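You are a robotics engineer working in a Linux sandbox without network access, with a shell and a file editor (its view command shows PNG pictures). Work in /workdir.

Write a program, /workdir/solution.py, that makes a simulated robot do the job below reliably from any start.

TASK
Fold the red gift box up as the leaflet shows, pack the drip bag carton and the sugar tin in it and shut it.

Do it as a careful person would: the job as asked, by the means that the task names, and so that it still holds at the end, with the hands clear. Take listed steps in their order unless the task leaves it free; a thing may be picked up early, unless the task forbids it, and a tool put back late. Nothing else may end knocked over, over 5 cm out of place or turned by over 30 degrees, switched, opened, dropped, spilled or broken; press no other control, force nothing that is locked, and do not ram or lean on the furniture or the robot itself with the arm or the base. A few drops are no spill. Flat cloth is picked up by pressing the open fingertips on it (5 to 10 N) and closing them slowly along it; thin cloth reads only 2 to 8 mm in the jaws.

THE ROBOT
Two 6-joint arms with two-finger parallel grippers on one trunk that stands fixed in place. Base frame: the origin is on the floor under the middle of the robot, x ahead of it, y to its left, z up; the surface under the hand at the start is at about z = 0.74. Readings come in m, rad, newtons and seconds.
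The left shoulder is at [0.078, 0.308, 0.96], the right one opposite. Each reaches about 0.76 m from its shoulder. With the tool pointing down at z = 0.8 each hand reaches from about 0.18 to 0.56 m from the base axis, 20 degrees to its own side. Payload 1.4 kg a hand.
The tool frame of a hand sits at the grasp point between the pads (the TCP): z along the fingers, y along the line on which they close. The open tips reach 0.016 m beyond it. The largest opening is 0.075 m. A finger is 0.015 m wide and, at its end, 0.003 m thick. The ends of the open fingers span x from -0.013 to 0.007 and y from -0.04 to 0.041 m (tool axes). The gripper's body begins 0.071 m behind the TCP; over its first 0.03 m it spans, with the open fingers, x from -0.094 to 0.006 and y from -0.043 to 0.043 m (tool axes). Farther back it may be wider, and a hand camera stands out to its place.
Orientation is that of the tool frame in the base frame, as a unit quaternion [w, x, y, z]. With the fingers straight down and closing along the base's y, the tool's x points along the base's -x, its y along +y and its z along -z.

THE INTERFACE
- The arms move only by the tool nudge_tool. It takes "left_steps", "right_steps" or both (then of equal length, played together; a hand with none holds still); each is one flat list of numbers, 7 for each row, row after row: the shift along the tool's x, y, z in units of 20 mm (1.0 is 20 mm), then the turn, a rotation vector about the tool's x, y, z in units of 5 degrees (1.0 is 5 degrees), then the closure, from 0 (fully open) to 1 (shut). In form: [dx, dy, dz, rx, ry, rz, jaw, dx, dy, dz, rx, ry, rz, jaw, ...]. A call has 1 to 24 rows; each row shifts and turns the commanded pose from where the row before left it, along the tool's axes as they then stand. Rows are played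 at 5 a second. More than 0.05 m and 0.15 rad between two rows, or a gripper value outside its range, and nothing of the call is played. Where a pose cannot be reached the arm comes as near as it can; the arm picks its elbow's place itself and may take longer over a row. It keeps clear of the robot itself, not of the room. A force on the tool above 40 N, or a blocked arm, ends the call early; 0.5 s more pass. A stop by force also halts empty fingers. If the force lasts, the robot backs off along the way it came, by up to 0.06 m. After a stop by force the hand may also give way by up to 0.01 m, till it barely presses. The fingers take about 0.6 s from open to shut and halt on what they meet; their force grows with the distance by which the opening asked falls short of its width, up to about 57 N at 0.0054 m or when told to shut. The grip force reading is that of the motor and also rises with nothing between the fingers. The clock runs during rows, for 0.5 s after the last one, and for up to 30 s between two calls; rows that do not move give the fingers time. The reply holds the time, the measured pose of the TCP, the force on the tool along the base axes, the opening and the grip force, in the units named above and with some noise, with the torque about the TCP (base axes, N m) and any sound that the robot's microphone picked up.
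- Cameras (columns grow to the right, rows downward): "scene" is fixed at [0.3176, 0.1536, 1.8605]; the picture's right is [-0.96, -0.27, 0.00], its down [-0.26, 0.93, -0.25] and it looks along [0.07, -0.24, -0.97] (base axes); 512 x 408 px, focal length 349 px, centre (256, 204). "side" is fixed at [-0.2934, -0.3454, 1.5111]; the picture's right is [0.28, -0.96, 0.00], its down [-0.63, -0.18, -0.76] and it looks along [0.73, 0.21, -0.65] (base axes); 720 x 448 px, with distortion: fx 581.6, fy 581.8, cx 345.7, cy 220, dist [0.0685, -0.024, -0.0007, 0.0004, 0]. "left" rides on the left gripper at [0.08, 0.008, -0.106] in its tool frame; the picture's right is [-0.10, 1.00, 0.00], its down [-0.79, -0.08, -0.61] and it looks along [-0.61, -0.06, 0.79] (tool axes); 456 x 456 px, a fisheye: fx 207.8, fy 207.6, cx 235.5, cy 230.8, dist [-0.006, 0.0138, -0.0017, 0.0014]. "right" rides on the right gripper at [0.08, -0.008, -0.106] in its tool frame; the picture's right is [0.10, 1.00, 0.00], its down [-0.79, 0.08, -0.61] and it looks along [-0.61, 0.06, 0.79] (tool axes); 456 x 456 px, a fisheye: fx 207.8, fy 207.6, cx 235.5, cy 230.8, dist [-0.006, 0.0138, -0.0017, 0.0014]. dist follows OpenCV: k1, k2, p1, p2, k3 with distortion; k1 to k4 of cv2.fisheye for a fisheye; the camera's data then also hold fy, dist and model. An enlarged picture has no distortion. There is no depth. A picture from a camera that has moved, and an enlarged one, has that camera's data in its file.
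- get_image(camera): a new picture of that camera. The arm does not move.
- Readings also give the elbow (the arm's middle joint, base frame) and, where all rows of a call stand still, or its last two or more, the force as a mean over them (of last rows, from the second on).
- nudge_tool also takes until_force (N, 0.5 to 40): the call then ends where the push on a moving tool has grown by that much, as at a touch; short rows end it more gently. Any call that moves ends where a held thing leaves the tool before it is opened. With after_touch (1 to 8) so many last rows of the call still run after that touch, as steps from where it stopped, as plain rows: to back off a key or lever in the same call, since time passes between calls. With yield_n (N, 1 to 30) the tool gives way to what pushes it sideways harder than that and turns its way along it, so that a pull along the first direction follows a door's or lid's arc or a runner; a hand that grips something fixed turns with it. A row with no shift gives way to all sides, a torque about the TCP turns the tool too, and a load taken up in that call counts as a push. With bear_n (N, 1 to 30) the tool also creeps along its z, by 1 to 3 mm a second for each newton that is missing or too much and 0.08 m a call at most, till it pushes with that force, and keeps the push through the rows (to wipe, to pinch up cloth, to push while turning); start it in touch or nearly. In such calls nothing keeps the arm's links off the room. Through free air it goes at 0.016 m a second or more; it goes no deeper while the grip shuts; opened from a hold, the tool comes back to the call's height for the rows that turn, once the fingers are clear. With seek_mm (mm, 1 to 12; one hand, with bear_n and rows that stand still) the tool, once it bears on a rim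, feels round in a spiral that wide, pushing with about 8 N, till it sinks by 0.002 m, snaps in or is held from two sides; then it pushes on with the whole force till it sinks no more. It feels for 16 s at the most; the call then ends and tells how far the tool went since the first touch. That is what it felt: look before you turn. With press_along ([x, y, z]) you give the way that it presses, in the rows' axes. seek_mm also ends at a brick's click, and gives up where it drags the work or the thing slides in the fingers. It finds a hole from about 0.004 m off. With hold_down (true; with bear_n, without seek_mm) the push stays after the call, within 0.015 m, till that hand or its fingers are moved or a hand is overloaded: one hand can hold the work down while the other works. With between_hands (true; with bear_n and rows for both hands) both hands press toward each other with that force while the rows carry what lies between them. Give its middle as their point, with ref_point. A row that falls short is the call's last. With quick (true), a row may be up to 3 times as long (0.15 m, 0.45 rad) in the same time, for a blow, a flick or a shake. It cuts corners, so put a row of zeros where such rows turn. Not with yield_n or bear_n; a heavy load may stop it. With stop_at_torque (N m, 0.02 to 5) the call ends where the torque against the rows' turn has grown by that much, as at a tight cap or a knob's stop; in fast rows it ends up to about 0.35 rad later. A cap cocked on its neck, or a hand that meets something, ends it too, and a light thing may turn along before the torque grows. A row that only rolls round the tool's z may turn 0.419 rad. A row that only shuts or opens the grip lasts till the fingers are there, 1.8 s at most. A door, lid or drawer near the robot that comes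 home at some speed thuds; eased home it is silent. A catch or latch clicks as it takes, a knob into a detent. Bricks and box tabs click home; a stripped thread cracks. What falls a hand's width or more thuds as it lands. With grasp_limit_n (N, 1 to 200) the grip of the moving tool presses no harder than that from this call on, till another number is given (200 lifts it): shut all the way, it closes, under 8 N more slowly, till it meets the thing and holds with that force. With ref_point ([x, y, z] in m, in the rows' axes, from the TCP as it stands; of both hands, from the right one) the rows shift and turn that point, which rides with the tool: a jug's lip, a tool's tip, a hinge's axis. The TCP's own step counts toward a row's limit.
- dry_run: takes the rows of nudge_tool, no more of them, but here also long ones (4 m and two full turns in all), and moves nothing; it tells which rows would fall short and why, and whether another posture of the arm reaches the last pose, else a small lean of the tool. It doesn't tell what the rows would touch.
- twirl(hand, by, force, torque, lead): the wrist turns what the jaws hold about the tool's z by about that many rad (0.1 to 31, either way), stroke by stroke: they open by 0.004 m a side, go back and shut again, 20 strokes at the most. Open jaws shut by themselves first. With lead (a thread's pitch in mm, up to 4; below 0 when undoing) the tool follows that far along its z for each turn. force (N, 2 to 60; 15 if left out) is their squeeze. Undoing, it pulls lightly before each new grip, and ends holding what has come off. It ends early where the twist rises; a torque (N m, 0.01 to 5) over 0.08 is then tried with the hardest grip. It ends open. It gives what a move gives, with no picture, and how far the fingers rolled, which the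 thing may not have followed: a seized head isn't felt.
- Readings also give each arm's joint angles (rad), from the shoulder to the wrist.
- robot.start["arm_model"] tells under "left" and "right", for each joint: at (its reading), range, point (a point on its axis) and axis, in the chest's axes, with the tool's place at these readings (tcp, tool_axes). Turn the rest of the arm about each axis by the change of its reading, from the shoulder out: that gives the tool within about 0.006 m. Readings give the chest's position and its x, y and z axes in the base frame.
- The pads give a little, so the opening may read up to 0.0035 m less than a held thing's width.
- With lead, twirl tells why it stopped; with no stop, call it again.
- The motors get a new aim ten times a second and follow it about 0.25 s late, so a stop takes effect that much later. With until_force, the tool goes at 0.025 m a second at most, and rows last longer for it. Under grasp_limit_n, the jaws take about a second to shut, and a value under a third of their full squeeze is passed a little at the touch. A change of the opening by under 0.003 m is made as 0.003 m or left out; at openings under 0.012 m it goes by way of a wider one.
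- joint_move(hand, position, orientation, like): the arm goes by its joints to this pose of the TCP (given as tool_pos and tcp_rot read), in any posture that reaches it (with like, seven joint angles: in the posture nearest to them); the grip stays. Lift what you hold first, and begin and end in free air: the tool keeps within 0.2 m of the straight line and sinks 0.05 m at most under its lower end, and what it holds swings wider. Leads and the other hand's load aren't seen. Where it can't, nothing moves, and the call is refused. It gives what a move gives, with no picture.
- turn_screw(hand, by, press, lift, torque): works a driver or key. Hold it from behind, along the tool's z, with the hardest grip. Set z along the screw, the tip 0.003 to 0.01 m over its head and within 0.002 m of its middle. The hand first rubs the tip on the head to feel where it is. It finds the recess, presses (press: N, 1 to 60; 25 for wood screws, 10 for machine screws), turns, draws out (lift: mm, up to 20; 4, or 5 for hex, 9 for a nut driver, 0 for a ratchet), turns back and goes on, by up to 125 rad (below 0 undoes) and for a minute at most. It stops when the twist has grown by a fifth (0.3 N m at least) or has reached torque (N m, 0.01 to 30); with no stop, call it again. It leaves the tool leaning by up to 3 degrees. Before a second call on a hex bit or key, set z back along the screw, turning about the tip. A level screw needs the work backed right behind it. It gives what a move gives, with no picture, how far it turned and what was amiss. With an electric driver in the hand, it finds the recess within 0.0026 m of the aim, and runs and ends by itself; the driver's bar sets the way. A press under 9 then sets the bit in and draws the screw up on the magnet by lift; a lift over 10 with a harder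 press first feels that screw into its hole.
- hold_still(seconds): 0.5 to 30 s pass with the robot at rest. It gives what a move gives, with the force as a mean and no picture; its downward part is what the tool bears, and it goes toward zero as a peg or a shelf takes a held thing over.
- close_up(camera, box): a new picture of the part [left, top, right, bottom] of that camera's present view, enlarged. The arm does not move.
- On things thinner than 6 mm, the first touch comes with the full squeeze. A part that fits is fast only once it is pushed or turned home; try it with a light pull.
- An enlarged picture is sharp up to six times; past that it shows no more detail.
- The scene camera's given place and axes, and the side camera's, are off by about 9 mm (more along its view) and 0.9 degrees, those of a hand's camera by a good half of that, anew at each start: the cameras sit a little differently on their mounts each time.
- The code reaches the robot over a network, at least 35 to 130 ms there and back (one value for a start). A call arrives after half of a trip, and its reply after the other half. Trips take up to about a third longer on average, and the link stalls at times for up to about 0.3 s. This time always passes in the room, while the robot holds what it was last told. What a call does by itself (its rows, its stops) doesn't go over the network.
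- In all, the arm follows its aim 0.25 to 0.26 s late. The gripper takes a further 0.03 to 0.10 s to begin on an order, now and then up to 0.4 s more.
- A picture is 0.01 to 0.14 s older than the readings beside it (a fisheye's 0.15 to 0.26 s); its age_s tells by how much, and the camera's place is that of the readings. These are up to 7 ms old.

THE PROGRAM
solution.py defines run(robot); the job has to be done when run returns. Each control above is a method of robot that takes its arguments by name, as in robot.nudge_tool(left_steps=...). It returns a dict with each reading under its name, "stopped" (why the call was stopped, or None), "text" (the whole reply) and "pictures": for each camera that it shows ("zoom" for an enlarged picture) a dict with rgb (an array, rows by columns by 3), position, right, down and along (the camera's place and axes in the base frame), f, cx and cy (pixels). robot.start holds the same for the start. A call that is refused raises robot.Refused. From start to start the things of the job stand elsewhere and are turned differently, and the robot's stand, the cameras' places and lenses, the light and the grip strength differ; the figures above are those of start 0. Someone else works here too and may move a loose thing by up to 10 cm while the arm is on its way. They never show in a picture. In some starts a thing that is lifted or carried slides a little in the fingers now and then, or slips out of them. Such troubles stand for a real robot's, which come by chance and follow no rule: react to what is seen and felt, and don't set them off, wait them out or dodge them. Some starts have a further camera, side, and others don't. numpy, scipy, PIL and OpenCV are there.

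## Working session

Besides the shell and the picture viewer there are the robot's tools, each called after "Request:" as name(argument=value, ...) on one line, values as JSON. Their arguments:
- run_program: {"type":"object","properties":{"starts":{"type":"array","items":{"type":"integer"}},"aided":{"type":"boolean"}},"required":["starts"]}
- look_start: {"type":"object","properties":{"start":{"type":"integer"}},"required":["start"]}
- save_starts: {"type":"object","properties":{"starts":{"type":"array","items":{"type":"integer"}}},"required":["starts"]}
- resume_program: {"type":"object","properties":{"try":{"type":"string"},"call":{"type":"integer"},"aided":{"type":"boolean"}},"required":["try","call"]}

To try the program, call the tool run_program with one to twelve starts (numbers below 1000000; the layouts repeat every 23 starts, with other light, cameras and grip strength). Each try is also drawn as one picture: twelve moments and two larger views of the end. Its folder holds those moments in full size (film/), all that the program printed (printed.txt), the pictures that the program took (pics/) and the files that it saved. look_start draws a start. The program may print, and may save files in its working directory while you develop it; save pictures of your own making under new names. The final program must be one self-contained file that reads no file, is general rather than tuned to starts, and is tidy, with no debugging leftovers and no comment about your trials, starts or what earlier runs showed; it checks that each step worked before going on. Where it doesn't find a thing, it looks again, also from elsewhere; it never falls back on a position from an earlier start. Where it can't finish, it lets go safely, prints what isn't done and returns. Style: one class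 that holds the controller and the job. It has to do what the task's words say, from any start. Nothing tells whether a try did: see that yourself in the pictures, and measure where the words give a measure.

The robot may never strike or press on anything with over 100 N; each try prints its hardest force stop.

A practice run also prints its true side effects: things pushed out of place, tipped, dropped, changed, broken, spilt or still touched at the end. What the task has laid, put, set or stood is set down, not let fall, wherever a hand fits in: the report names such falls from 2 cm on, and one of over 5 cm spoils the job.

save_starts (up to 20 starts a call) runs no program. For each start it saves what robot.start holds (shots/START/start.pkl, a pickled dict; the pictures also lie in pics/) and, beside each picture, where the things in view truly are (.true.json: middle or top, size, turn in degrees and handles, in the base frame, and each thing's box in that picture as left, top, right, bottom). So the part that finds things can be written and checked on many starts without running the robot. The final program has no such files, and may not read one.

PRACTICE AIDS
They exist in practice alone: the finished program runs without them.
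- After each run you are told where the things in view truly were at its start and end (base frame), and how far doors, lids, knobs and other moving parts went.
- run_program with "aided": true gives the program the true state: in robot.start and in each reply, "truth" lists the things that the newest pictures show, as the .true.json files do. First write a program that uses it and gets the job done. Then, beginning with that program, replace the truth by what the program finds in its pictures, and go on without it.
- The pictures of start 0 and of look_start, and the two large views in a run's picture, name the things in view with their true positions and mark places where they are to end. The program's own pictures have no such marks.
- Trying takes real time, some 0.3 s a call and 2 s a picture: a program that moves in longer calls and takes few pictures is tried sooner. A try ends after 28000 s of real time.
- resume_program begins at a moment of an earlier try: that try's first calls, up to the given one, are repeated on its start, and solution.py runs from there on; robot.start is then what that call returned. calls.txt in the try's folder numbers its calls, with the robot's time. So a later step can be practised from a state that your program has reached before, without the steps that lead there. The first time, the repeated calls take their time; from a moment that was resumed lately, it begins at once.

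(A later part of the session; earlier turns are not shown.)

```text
truly, parts that move: red gift box right back ear turns from 90 (shut) to 0 (open) degrees: 0 at the start, 0 to 0 on the way, 0 at the end; red gift box right wall top turns from 90 (shut) to 0 (open) degrees: 0 at the start, 0 to 0 on the way, 0 at the end; red gift box right inner wall turns from 90 (shut) to 0 (open) degrees: 0 at the start, 0 to 0 on the way, 0 at the end; red gift box right outer wall turns from 90 (shut) to 0 (open) degrees: -0 at the start, -0 to -0 on the way, -0 at the end; red gift box right lid wing turns from 90 (shut) to 0 (open) degrees: 0 at the start, 0 to 0 on the way, 0 at the end; red gift box back wall turns from 90 (shut) to 0 (open) degrees: -0 at the start, -0 to -0 on the way, -0 at the end; red gift box right front ear turns from 90 (shut) to 0 (open) degrees: -0 at the start, -0 to -0 on the way, -0 at the end; red gift box lid turns from 90 (shut) to 0 (open) degrees: -0 at the start, -0 to -0 on the way, -0 at the end

start 137: the program ran to its end; ended at 1 s after 1 calls; force stops 0; side effects: none; picture: runs/093_start137/film.png
truly, at the start (base frame, m): red gift box middle [0.458, 0.075, 0.743], turned -86.0 degrees; drip bag carton middle [0.508, 0.422, 0.75], turned -132.0 degrees; red gift box inside top [0.462, 0.076, 0.744], turned -86.0 degrees; sugar tin middle [0.518, -0.292, 0.75], turned 41.0 degrees; red gift box right front ear middle [0.383, -0.043, 0.743], turned to -0.0 degrees (shut 90.0, open 0.0); red gift box right wall top middle [0.468, -0.08, 0.743], turned to 0.0 degrees (shut 90.0, open 0.0); red gift box right inner wall middle [0.47, -0.112, 0.743], turned to 0.0 degrees (shut 90.0, open 0.0);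 red gift box right outer wall middle [0.466, -0.047, 0.743], turned to -0.0 degrees (shut 90.0, open 0.0); red gift box front wall middle [0.375, 0.07, 0.743], turned to 0.0 degrees (shut 90.0, open 0.0); red gift box right back ear middle [0.547, -0.033, 0.743], turned to 0.0 degrees (shut 90.0, open 0.0); red gift box left front ear middle [0.369, 0.184, 0.743], turned to -0.0 degrees (shut 90.0, open 0.0); red gift box back wall middle [0.542, 0.081, 0.743], turned to -0.0 degrees (shut 90.0, open 0.0); red gift box left outer wall middle [0.451, 0.198, 0.743], turned to -0.0 degrees (shut 90.0, open 0.0); red gift box right lid wing middle [0.63, -0.018, 0.743], turned to 0.0 degrees (shut 90.0, open 0.0); red gift box left inner wall middle [0.447, 0.263, 0.743], turned to 0.0 degrees (shut 90.0, open 0.0); red gift box left wall top middle [0.449, 0.231, 0.743], turned to 0.0 degrees (shut 90.0, open 0.0)
truly, at the end (base frame, m): red gift box middle [0.458, 0.075, 0.743], turned -86.0 degrees; drip bag carton middle [0.508, 0.422, 0.75], turned -132.0 degrees; red gift box inside top [0.462, 0.076, 0.744], turned -86.0 degrees; sugar tin middle [0.518, -0.292, 0.75], turned 41.0 degrees; red gift box right front ear middle [0.383, -0.043, 0.743], turned to -0.0 degrees (shut 90.0, open 0.0); red gift box right wall top middle [0.468, -0.08, 0.743], turned to 0.0 degrees (shut 90.0, open 0.0); red gift box right inner wall middle [0.47, -0.112, 0.743], turned to 0.0 degrees (shut 90.0, open 0.0); red gift box right outer wall middle [0.466, -0.047, 0.743], turned to -0.0 degrees (shut 90.0, open 0.0); red gift box front wall middle [0.375, 0.07, 0.743], turned to 0.0 degrees (shut 90.0, open 0.0); red gift box right back ear middle [0.547, -0.033, 0.743],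 turned to 0.0 degrees (shut 90.0, open 0.0); red gift box left front ear middle [0.369, 0.184, 0.743], turned to -0.0 degrees (shut 90.0, open 0.0); red gift box back wall middle [0.542, 0.081, 0.743], turned to -0.0 degrees (shut 90.0, open 0.0); red gift box left outer wall middle [0.451, 0.198, 0.743], turned to -0.0 degrees (shut 90.0, open 0.0); red gift box right lid wing middle [0.63, -0.018, 0.743], turned to 0.0 degrees (shut 90.0, open 0.0); red gift box left inner wall middle [0.447, 0.263, 0.743], turned to 0.0 degrees (shut 90.0, open 0.0); red gift box left wall top middle [0.449, 0.231, 0.743], turned to 0.0 degrees (shut 90.0, open 0.0)
truly, parts that move: red gift box right front ear turns from 90 (shut) to 0 (open) degrees: -0 at the start, -0 to -0 on the way, -0 at the end; red gift box right wall top turns from 90 (shut) to 0 (open) degrees: 0 at the start, 0 to 0 on the way, 0 at the end; red gift box right inner wall turns from 90 (shut) to 0 (open) degrees: 0 at the start, 0 to 0 on the way, 0 at the end; red gift box right outer wall turns from 90 (shut) to 0 (open) degrees: -0 at the start, -0 to -0 on the way, -0 at the end; red gift box front wall turns from 90 (shut) to 0 (open) degrees: 0 at the start, 0 to 0 on the way, 0 at the end; red gift box right back ear turns from 90 (shut) to 0 (open) degrees: 0 at the start, 0 to 0 on the way, 0 at the end; red gift box left front ear turns from 90 (shut) to 0 (open) degrees: -0 at the start, -0 to -0 on the way, -0 at the end; red gift box back wall turns from 90 (shut) to 0 (open) degrees: -0 at the start, -0 to -0 on the way, -0 at the end
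```

```bash
cd /workdir && cat runs/093_start92/log.txt | tail -20; cat src/e_move.py
```

```text
Traceback (most recent call last):
  File "solution.py", line 1866, in run
  File "solution.py", line 1879, in main
  File "solution.py", line 1858, in begin
  File "solution.py", line 669, in __init__
  File "solution.py", line 687, in make_arm
  File "solution.py", line 724, in adopt_reading
  File "solution.py", line 715, in command_reading
  File "solution.py", line 699, in hear
AttributeError: 'Dev' object has no attribute 'clicked'



# Where the hands look at the flat blank from: x, y and z from its middle, and the hand's turn as tool() takes it.
FIRST_STATIONS = [(0, 100, 160, 150, 140, 12), (50, -20, 110, 200, 140, 30), (-20, 0, 90, 90, 190, 25),
                  (-30, 90, 80, 200, 60, 35)]
SECOND_STATIONS = [(60, 120, 110, 110, 80, 30), (0, -40, 70, 180, 100, 50), (-40, 130, 60, 220, 140, 10),
                   (-30, -20, 110, 130, 120, 5), (10, 80, 70, 180, 180, 30)]
# How a wall is nudged in (1) or out (-1): how far from its crease and its middle, and the hand's turn.
NUDGES = {('back', 1): (37, 80, -95, 8, 63), ('back', -1): (50, 45, -120, -70, 35),
          ('front', 1): (48, 65, 10, -45, 27), ('front', -1): (50, 45, -150, 30, 25)}
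# How the tuck flap is led in: angles of the lid and the flap, the hand's tilt and opening, and its push along Y and Z.
TUCKING = [(36, 84, 30, 41, (1, -1.5)), (37, 96, 32, 40, (2, -2.5)), (40, 106, 34, 38, (2.5, -3)),
           (45, 113, 36, 35, (3, -3.5)), (51, 117, 38, 34, (3, -4)), (57, 118, 38, 34, (3, -4)),
           (63, 117, 38, 34, (3, -4)), (68, 114, 38, 34, (2.5, -4)), (70, 108, 38, 36, (1.5, -4))]
HOVERS = [(270, 450, 1000), (380, 330, 950), (300, 180, 985)]


class Trouble(Exception):
    """The job cannot go on."""


class Setback(Exception):
    """A step has failed and may be tried again."""


def between(start, end, least=1):
    """Aims (place, turn, opening) that lead from one to another in steps that a row can take."""
    shift, turn = end[0] - start[0], rotvec(start[1].T @ end[1])
    count = max(least, int(max(norm(shift) / 48, norm(turn) / .145)) + 1)
    return [(start[0] + share * shift, start[1] @ rot(share * turn), end[2])
            for share in np.arange(1, count + 1) / count]


def level(tracks):
    """Makes the hands' lists of aims equally long."""
    length = max(len(aims) for _, aims in tracks)
    return [(arm, aims + aims[-1:] * (length - len(aims))) for arm, aims in tracks]


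def way(p=None, R=None, opening=None, force=NONE, step=30., rest=0):
    """A waypoint of the fingertips: the force they are to exert there, the mm a row, and rows of rest after it."""
    return SimpleNamespace(p=p, R=R, opening=opening, force=np.asarray(force, float), step=step, rest=rest)


class GiftPacker:
    def __init__(self, robot):
        self.robot = robot
        self.reading = robot.start
        self.left, self.right = self.arms = [self.make_arm('left', 1), self.make_arm('right', -1)]
        self.scene = make_view(robot.start['pictures']['scene'])
        self.scene_errors = np.zeros(6)
        self.box = dict(dict.fromkeys(PANELS, 0.), z=741.5)
        self.sessions, self.places, self.latched, self.clicked = [], {}, set(), False
        self.nudge_aims, self.nudged = {(wall, face): 87 - 2 * face for wall, face in NUDGES}, {}
        self.home = self.sideways = self.table = self.bare_table = self.fore = self.hind = self.seen = None

    def make_arm(self, name, sign):
        start = self.robot.start
        model, chest = start['arm_model'][name], np.array(start['chest position'])
        turn = from_axes(*model['tool_axes'])
        low, high = np.array(model['range'])[JOINTS].T
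        arm = SimpleNamespace(
            name=name, sign=sign, zero=np.array(model['at'])[JOINTS], low=low, high=high, turn=turn,
            points=(np.array(model['point'])[JOINTS] + chest) * 1000, axes=unit(np.array(model['axis'])[JOINTS]),
            tip=(np.array(model['tcp']) + chest) * 1000 + turn @ TIP, errors=np.zeros(len(ERROR_SPREAD)),
            opening=WIDE, sightings=[])
        self.adopt_reading(arm)
        tcp, R = self.read_pose(arm)
        view = make_view(start['pictures'][name])
        arm.camera, arm.view = (R.T @ (view.p - tcp) - TIP, R.T @ view.R), view
        return arm

    # ------------------------------------------------------------ moving

    def other(self, arm):
        return self.right if arm is self.left else self.left

    def hear(self, reply):
        self.clicked |= 'click' in str(reply.get('heard'))
        return reply

    def joints(self, arm):
        return np.array(self.reading[f'{arm.name}_joint angles'])[JOINTS]

    def gap(self, arm):
        return self.reading[f'{arm.name}_opening'] * 1000

    def read_pose(self, arm):
        R = Rotation.from_quat(np.roll(self.reading[f'{arm.name}_tcp_rot'], -1)).as_matrix()
        return np.array(self.reading[f'{arm.name}_tool_pos']) * 1000, R

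    def command_reading(self, arm):
        """Commands the pose that is read, so that the pose from which the next rows count is known."""
        try:
            self.hear(self.robot.joint_move(hand=arm.name, position=list(self.reading[f'{arm.name}_tool_pos']),
                                            orientation=list(self.reading[f'{arm.name}_tcp_rot']),
                                            like=list(self.reading[f'{arm.name}_joint angles'])))
        except self.robot.Refused as refusal:
            print(f'{arm.name} hand: {refusal}')
        arm.sent = (*self.read_pose(arm), arm.opening)
        return arm.sent

    def adopt_reading(self, arm):
        arm.aim = self.command_reading(arm)
        arm.order, arm.lag, arm.force = self.joints(arm), np.zeros(6), NONE
        arm.q = arm.order + arm.errors[:6]
        arm.p, arm.R = true_pose(arm, arm.order, arm.errors)

    def push(self, arm):
        """The force that the fingertips exert, from how far the soft joints are held off their orders."""
        q = self.joints(arm)
        A = levers(arm, q) / (STIFFNESS * FRICTION)[:, None]
        return np.linalg.lstsq(A, (arm.order - arm.lag - q) / FRICTION, rcond=None)[0]

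    def links(self, arm, force=NONE):
        q = self.joints(arm)
        return q + slack(arm, q, arm.lag, force)

    def felt(self, arm):
        """Where the fingertips truly are."""
        return true_pose(arm, self.links(arm, self.push(arm)), arm.errors)[0]

    def plan(self, arm, point):
        """The aims for one waypoint. Turns are made joint by joint, so that the wrist stays within its range."""
        p0, R0, q0, force0, opening0 = arm.p, arm.R, arm.q, arm.force, arm.opening
        p1 = p0 if point.p is None else np.asarray(point.p, float)
        R1 = R0 if point.R is None else point.R
        opening1 = opening0 if point.opening is None else point.opening
        turn = rotvec(R1 @ R0.T)
        far = norm(turn) > .8
        q1 = solve(arm, p1, R1)[0] if far else q0
        sweep = abs(q1 - q0).sum() if far else norm(turn)
        count = int(max(norm(p1 - p0) / point.step, sweep / min(.12, point.step / 100),
                        norm(point.force - force0) * 3 / point.step)) + 1
        aims = []
        for share in np.arange(1, count + 1) / count:
            if far and share < 1:
                R = true_pose(arm, q0 + share * (q1 - q0) - arm.errors[:6], arm.errors)[1]
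            else:
                R = rot(turn * share) @ R0
            arm.p, arm.R, arm.force = p0 + share * (p1 - p0), R, force0 + share * (point.force - force0)
            arm.opening = opening0 + share * (opening1 - opening0)
            aims += self.order(arm)
        return aims + aims[-1:] * point.rest

    def order(self, arm):
        """Aims for the arm's new target, which is set off by what its force and the joints' friction will take."""
        q = solve(arm, arm.p, arm.R, arm.q)[0]
        arm.lag, arm.q = np.clip(arm.lag + 2 * (q - arm.q), -FRICTION, FRICTION), q
        motors = q - arm.errors[:6] - slack(arm, q, arm.lag, arm.force)
        arm.order = np.clip(motors + arm.lag + levers(arm, q) @ arm.force / STIFFNESS, arm.low, arm.high)
        tip, R = chain(arm, arm.order)[:2]
        before, arm.aim = arm.aim, (tip - R @ TIP, R, arm.opening)
        return between(before, arm.aim)

    def rows(self, arm, aims):
        rows = []
        for aim in aims:
            (p0, R0, _), (p1, R1, opening), arm.sent = arm.sent, aim, aim
            rows += [*(p1 - p0) @ R0 / 20, *np.degrees(rotvec(R0.T @ R1)) / 5, np.clip(1 - opening / WIDE, 0, 1)]
        return [float(value) for value in rows]

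    def play(self, tracks, **options):
        """Plays the aims of one hand or both.

        A call that ends early resets the commands of both arms. After a mere slip or a row that fell a little
        short, the hands go on from where they are.
        """
        tracks, breaks = level(tracks), 0
        while tracks[0][1]:
            steps = {f'{arm.name}_steps': self.rows(arm, aims[:24]) for arm, aims in tracks}
            self.reading = self.hear(self.robot.nudge_tool(**steps, **options))
            short = re.search(r'out of reach.*', self.reading['text'])
            why = self.reading['stopped'] or (short and short[0])
            if not why:
                tracks = [(arm, aims[24:]) for arm, aims in tracks]
                continue
            breaks += 1
            if breaks > 4 or not re.search('left the tool|out of reach', why):
                for arm in self.arms:
                    self.adopt_reading(arm)
                raise Setback(why)
            row = re.search(r'row (\d+)', why)
            rest = {arm.name: aims[int(row[1]) + 1 if row else 1:] for arm, aims in tracks}
            ahead = [rest.get(arm.name) or [arm.aim] for arm in self.arms]
            tracks = level([(arm, between(self.command_reading(arm), aims[0], 4) + aims[1:])
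                            for arm, aims in zip(self.arms, ahead)])

    def move(self, arm, *points, **options):
        self.play([(arm, [aim for point in points for aim in self.plan(arm, point)])], **options)

    def move_both(self, *pairs):
        """Moves the hands in step through pairs of waypoints, the left hand's first."""
        tracks = [(arm, []) for arm in self.arms]
        for pair in pairs:
            tracks = level([(arm, aims + self.plan(arm, point)) for (arm, aims), point in zip(tracks, pair)])
        self.play(tracks)

    def trace(self, arm, *points):
        """Takes a hand through waypoints one by one, each set off by what it fell short of those before."""
        off = NONE
        for point in points:
            self.move(arm, way(point.p + off, point.R, point.opening, point.force, point.step))
            off = np.clip(off + .7 * (point.p - self.felt(arm)), -12, 12)

    def settle(self, arm):
        self.trace(arm, *[way(arm.p, step=3)] * 3)

    def wait(self, seconds):
        self.reading = self.hear(self.robot.hold_still(seconds=float(seconds)))

    def rise(self, arm, height):
        """Waypoints that draw a hand back along its fingers, then up to this height over the table."""
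        top = self.box['z'] + height
        back = arm.p - arm.R[:, 2] * np.clip(top - arm.p[2], 0, 85)
        return [way(step=15), way(back, step=20), way([*back[:2], max(top, back[2])])]

    def over(self, arm, p, R, opening, height):
        """Waypoints to above a place, crossing at this height over the table."""
        return self.rise(arm, height) + [way([*p[:2], max(p[2], self.box['z'] + height)], R, opening, step=40)]

    def reach(self, arm, p, R, opening=0, height=85):
        """Waypoints that bring the fingertips to a place, at last along the fingers."""
        before = p - 80 * R[:, 2]
        return self.over(arm, before, R, opening, height) + [way(before), way(p, step=15)]

    def park(self, *arms):
        """Takes hands to beside the work, from where their cameras overlook it."""
        for arm in arms:
            place = np.array([340, 395 * arm.sign, 965.])
            if norm(arm.p - place) > 1:
                self.move(arm, *self.over(arm, place, tool(170 * arm.sign, 124 * arm.sign, 41), WIDE, 120))

    def hover(self, x, y, z):
        for arm in self.arms:
            self.move(arm, *self.over(arm, np.array([x, y * arm.sign, z], float), tool(180), WIDE, 200))

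    def at(self, x, y, z=0., box=None):
        """A point of the box frame in the base frame."""
        box = box or self.box
        return rz(box['yaw']) @ [x, y, z] + [box['x'], box['y'], box['z']]

    def along(self, x, y, z=0.):
        return rz(self.box['yaw']) @ [x, y, z]

    def in_box_frame(self, p):
        return (p - self.at(0, 0)) @ rz(self.box['yaw'])

    def hand(self, camera, toward=0., lean=0.):
        """A turn of the hand, by azimuths in the box frame."""
        return rz(self.box['yaw']) @ tool(camera, toward, lean)
```

```bash
cd /workdir; wc -l src/*.py; cat mk; cat main.tmp; cat dev.py
```

```text
   78 src/a_base.py
   81 src/b_arm.py
  117 src/c_box.py
  344 src/d_see.py
  251 src/e_move.py
  145 src/f_look.py
   49 src/g_drag.py
  165 src/h_walls.py
  168 src/i_sides.py
  129 src/j_pack.py
  103 src/k_lid.py
  128 src/l_job.py
 1758 total
#!/bin/bash
# ./mk -> final solution; ./mk - <<E (dev main) -> dev solution
cd /workdir
if [ -z "$1" ]; then cat src/*.py > solution.py; else cat src/*.py dev.py > solution.py; cat "$1" >> solution.py; fi
python -m py_compile solution.py
def main(robot):
    s=begin(robot); s.work(); s.tell('END t=%.0f real %.0f'%(s.reading['t'],time.time()-T0))


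# ================================================================ DEV ONLY
import pickle, sys, time, builtins, traceback, glob, copy
sys.path.insert(0, '/workdir')
np.set_printoptions(suppress=True, linewidth=220, precision=1)
def log(*a):
    with open('log.txt', 'a') as f: builtins.print(*a, file=f)
TN = {'front wall': 'front', 'back wall': 'back', 'lid': 'lid', 'tuck flap': 'tuck'}
for _s in ('left', 'right'):
    for _a, _b in (('front ear', 'front ear'), ('back ear', 'back ear'), ('outer wall', 'outer'), ('wall top', 'top'), ('inner wall', 'inner'), ('lid wing', 'wing')): TN[f'{_s} {_a}'] = f'{_s} {_b}'
def short(n): return ''.join(w[0] for w in n.split()).upper() if ' ' in n else n
class Proxy:
    def __init__(s, robot): s._r = robot; s.n = 0; s.start = robot.start; s.Refused = robot.Refused; s.T = {}; s.heard = []; s.note(robot.start)
    raw = []
    def note(s, r):
        s.raw = s.raw[-3:] + [np.asarray(p['rgb']) for p in r.get('pictures', {}).values()]
        for t in r.get('truth', []): s.T[TN.get(t['name'].replace('red gift box ', ''), t['name'])] = t
        if r.get('stopped'): log('   STOPPED', s.n, r['stopped'])
        for l in r.get('text', '').split('\n'):
            if 'short' in l: log('   SHORT', s.n, l[:5], l[l.find('('):][:90])
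            if re.search('click|thud|sound|heard|crack', l): log('   HEARD', s.n, l[:160])
    def __getattr__(s, k):
        def f(**kw):
            s.n += 1; r = getattr(s._r, k)(**kw); s.note(r); return r
        return f
class Dev(GiftPacker):
    verbose = False
    def angles(s): return {k: t['now'] for k, t in s.robot.T.items() if 'now' in t and k in PANELS}
    def tell(s, *a):
        T = s.robot.T; b = T.get('red gift box'); pose = ''
        if b and hasattr(s, 'gauge'): pose = 'dbox %s' % (np.r_[rz(-s.box['yaw']) @ (np.array(b['centre']) * 1000 + s.gauge[:3] - s.at(0, 0)), wrap(b['yaw'] + s.gauge[3] - s.box['yaw']), b['tilt']].round().astype(int))
        if pose == getattr(s, 'oldpose', ''): pose = ''
        else: s.oldpose = pose
        A = s.angles(); old = getattr(s, 'told', {}); s.told = {k: v if abs(v - old.get(k, 0)) > .9 else old.get(k, 0) for k, v in A.items()}
        log(f'[{s.robot.n}]', *a, pose, ' '.join(f'{short(k)}={v:.0f}' for k, v in sorted(A.items()) if abs(v - old.get(k, 0)) > .9))
    def set_gauge(s):
        b = s.robot.T.get('red gift box')
        if b: s.gauge = np.r_[s.at(0, 0) - np.array(b['centre']) * 1000, wrap(s.box['yaw'] - b['yaw'])]; log('gauge', s.gauge)
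    def cheat(s): s.box.update(s.angles())
    def relocate(s):
        b = s.robot.T['red gift box']; x, y, _ = np.array(b['centre']) * 1000 + s.gauge[:3]; s.box.update(x=x, y=y, yaw=b['yaw'] + s.gauge[3]); s.cheat()
    aid = True; looks = 0
    def calibrate(s, st): super().calibrate(st); s.set_gauge(); s.tell('cal', [len(x.sights) for x in s.sessions], 'real %.0f' % (time.time() - T0))
    def view_from(s, *a):
        v = super().view_from(*a); w = copy.copy(v); w.image = cv2.imencode('.png', s.robot.raw[-1])[1]; s.robot.views = getattr(s.robot, '__dict__').get('views', [])[-11:] + [w]; return v
    def look(s):
        s.robot.views = []; guess = dict(s.box); seen = s.seen = getattr(s, 'seen', None) or dict(s.box); s.looks += 1
        try: super().look()
        finally:
            b = s.robot.T.get('red gift box'); truth = dict(s.box); n = len(s.robot.views); o = f'views={n} ' if n > 3 else ''
            if b:
                x, y, _ = np.array(b['centre']) * 1000 + s.gauge[:3]; truth.update(s.angles(), x=x, y=y, yaw=b['yaw'] + s.gauge[3])
                o += ' '.join(f'{short(k)}={s.box[k]:.0f}/{truth[k]:.0f}' for k in truth if abs(wrap(s.box[k] - truth[k])) > dict(x=3, y=3, yaw=2, front=2.6, back=2.6, lid=4).get(k, 25 if k[-3:] in ('top', 'ner') else 12 if 'wing' in k else 7))
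            else: o += '%.0f,%.0f,%.0f ' % (s.box['x'], s.box['y'], s.box['yaw']) + ' '.join(f'{short(k)}={s.box[k]:.0f}' for k in PANELS if abs(s.box[k] - seen[k]) > 2.5)
            if o: log('  LOOK', o)
            pickle.dump((s.robot.views[-3:], guess, truth, s.goal, seen), open(f'look{s.looks:02}.pkl', 'wb'))
    def spot(s, thing, arm, p):
        ok = super().spot(thing, arm, p); t = s.robot.T.get(thing.name)
        if t and ok:
            p, yaw = s.places[thing.name]; e = np.r_[((p - np.array(t['centre']) * 1000 - s.gauge[:3]) @ rz(t['yaw']))[:2], wrap(yaw - t['yaw'] - s.gauge[3], 180)]
            if abs(e).max() > 5: log('   spot', thing.name[:4], arm and arm.name, e.round())
        if not ok: log('   spot FAILED', thing.name, arm and arm.name)
        return ok
    def achieve(s, goal, reached, step, *a, **k):
        def logged(attempt, *a):
            s.goal = goal; s.save(f'c{s.robot.n}', f'>> {step.__name__} {attempt or ""}'); step(attempt, *a)
        super().achieve(goal, reached, logged, *a, **k)
    def wait(s, t):
        super().wait(t)
        if t > 1: s.tell('  dwell')
    def pinch(s, arm): super().pinch(arm); s.tell('  pinch %.1f' % s.gap(arm))
    def loc(s, p): return rz(-s.box['yaw']) @ (p - s.at(0, 0))
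    def order(s, arm):
        r = super().order(arm); m = solve(arm, arm.p, arm.R, arm.q)[1]
        if m > 3 and m > getattr(s, 'miss', (0,))[0]: s.miss = (int(m), arm.name, arm.p.round().tolist(), arm.q.round(2).tolist())
        return r
    def play(s, plans, **kw):
        ok = super().play(plans, **kw)
        if hasattr(s, 'miss'): log('   IK MISS', s.robot.n, s.miss); del s.miss
        if s.verbose: s.tell(*[f'{a.name[0]} {s.loc(a.p).round().astype(int)} e{(s.loc(s.felt(a)) - s.loc(a.p)).round().astype(int)} F{(rz(-s.box["yaw"]) @ s.push(a)).round().astype(int)} o{s.gap(a):.0f}' for a, _ in plans])
        return ok
    split = False
    def move(s, arm, *points, **kw):
        if not s.split: return super().move(arm, *points, **kw)
        k = next((i for i, p in enumerate(points) if p.step <= s.split), len(points) - 1)
        return all([GiftPacker.move(s, arm, *points[:k + 1], **kw)] + [GiftPacker.move(s, arm, p, **kw) for p in points[k + 1:]])
    def shot(s, p=(0, 0, 40), r=170):
        v = s.side; P = s.at(*p); s.enlarged('side', v, project(v, P), r * v.focus[0] / norm(P - v.p))
    def save(s, name, note='SAVED'):
        d = copy.deepcopy({k: v for k, v in s.__dict__.items() if k not in ('robot', 'reading', 'verbose', 'split')})
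        for v in [v for x in d['sessions'] for _, v, _ in x.sights] + [z[0] for a in d['arms'] for z in a.sightings]: v.image = None
        for v in [d['scene'], d['side']] + [a.view for a in d['arms']]:
            if v: v.image = np.zeros(v.image.shape[:2], bool)
        pickle.dump((d, s.robot.n, s.robot.T), open(f'{name}.pkl', 'wb')); s.tell(''); log(note)
T0 = time.time()
def begin(robot, state=None):
    P = Proxy(robot)
    if state is None:
        s = Dev(P); s.side = make_view(robot.start['pictures']['side']) if 'side' in robot.start['pictures'] else None; return s
    run, name = state.split('/')
    d, P.n, T = pickle.load(open(glob.glob(f'/workdir/runs/{run}*/{name}.pkl')[0], 'rb')); P.T = {**T, **P.T}
    s = Dev.__new__(Dev); s.__dict__.update(d); s.robot = P; s.reading = robot.start; s.seen = dict(s.box)
    for a in s.arms:
        if len(a.aim) == 2: a.aim = a.sent = (*a.aim, a.opening)
    return s
def run(robot):
    try: main(robot)
    except Exception: log('\n'.join(l[:150] for l in traceback.format_exc().split('\n') if not l.startswith('    '))[-700:])
def need(s, name, lo, hi):
    v = s.angles()[name]
    if not lo <= v <= hi: s.shot(); raise Trouble(f'{name}={v}')
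def watch(*names, split=False):
    for n in names:
        def f(s, *a, _o=getattr(Dev, n), **k):
            s.verbose, s.split = True, split
            try: return _o(s, *a, **k)
            finally: s.verbose = s.split = False
        f.__name__ = n; setattr(Dev, n, f)
```

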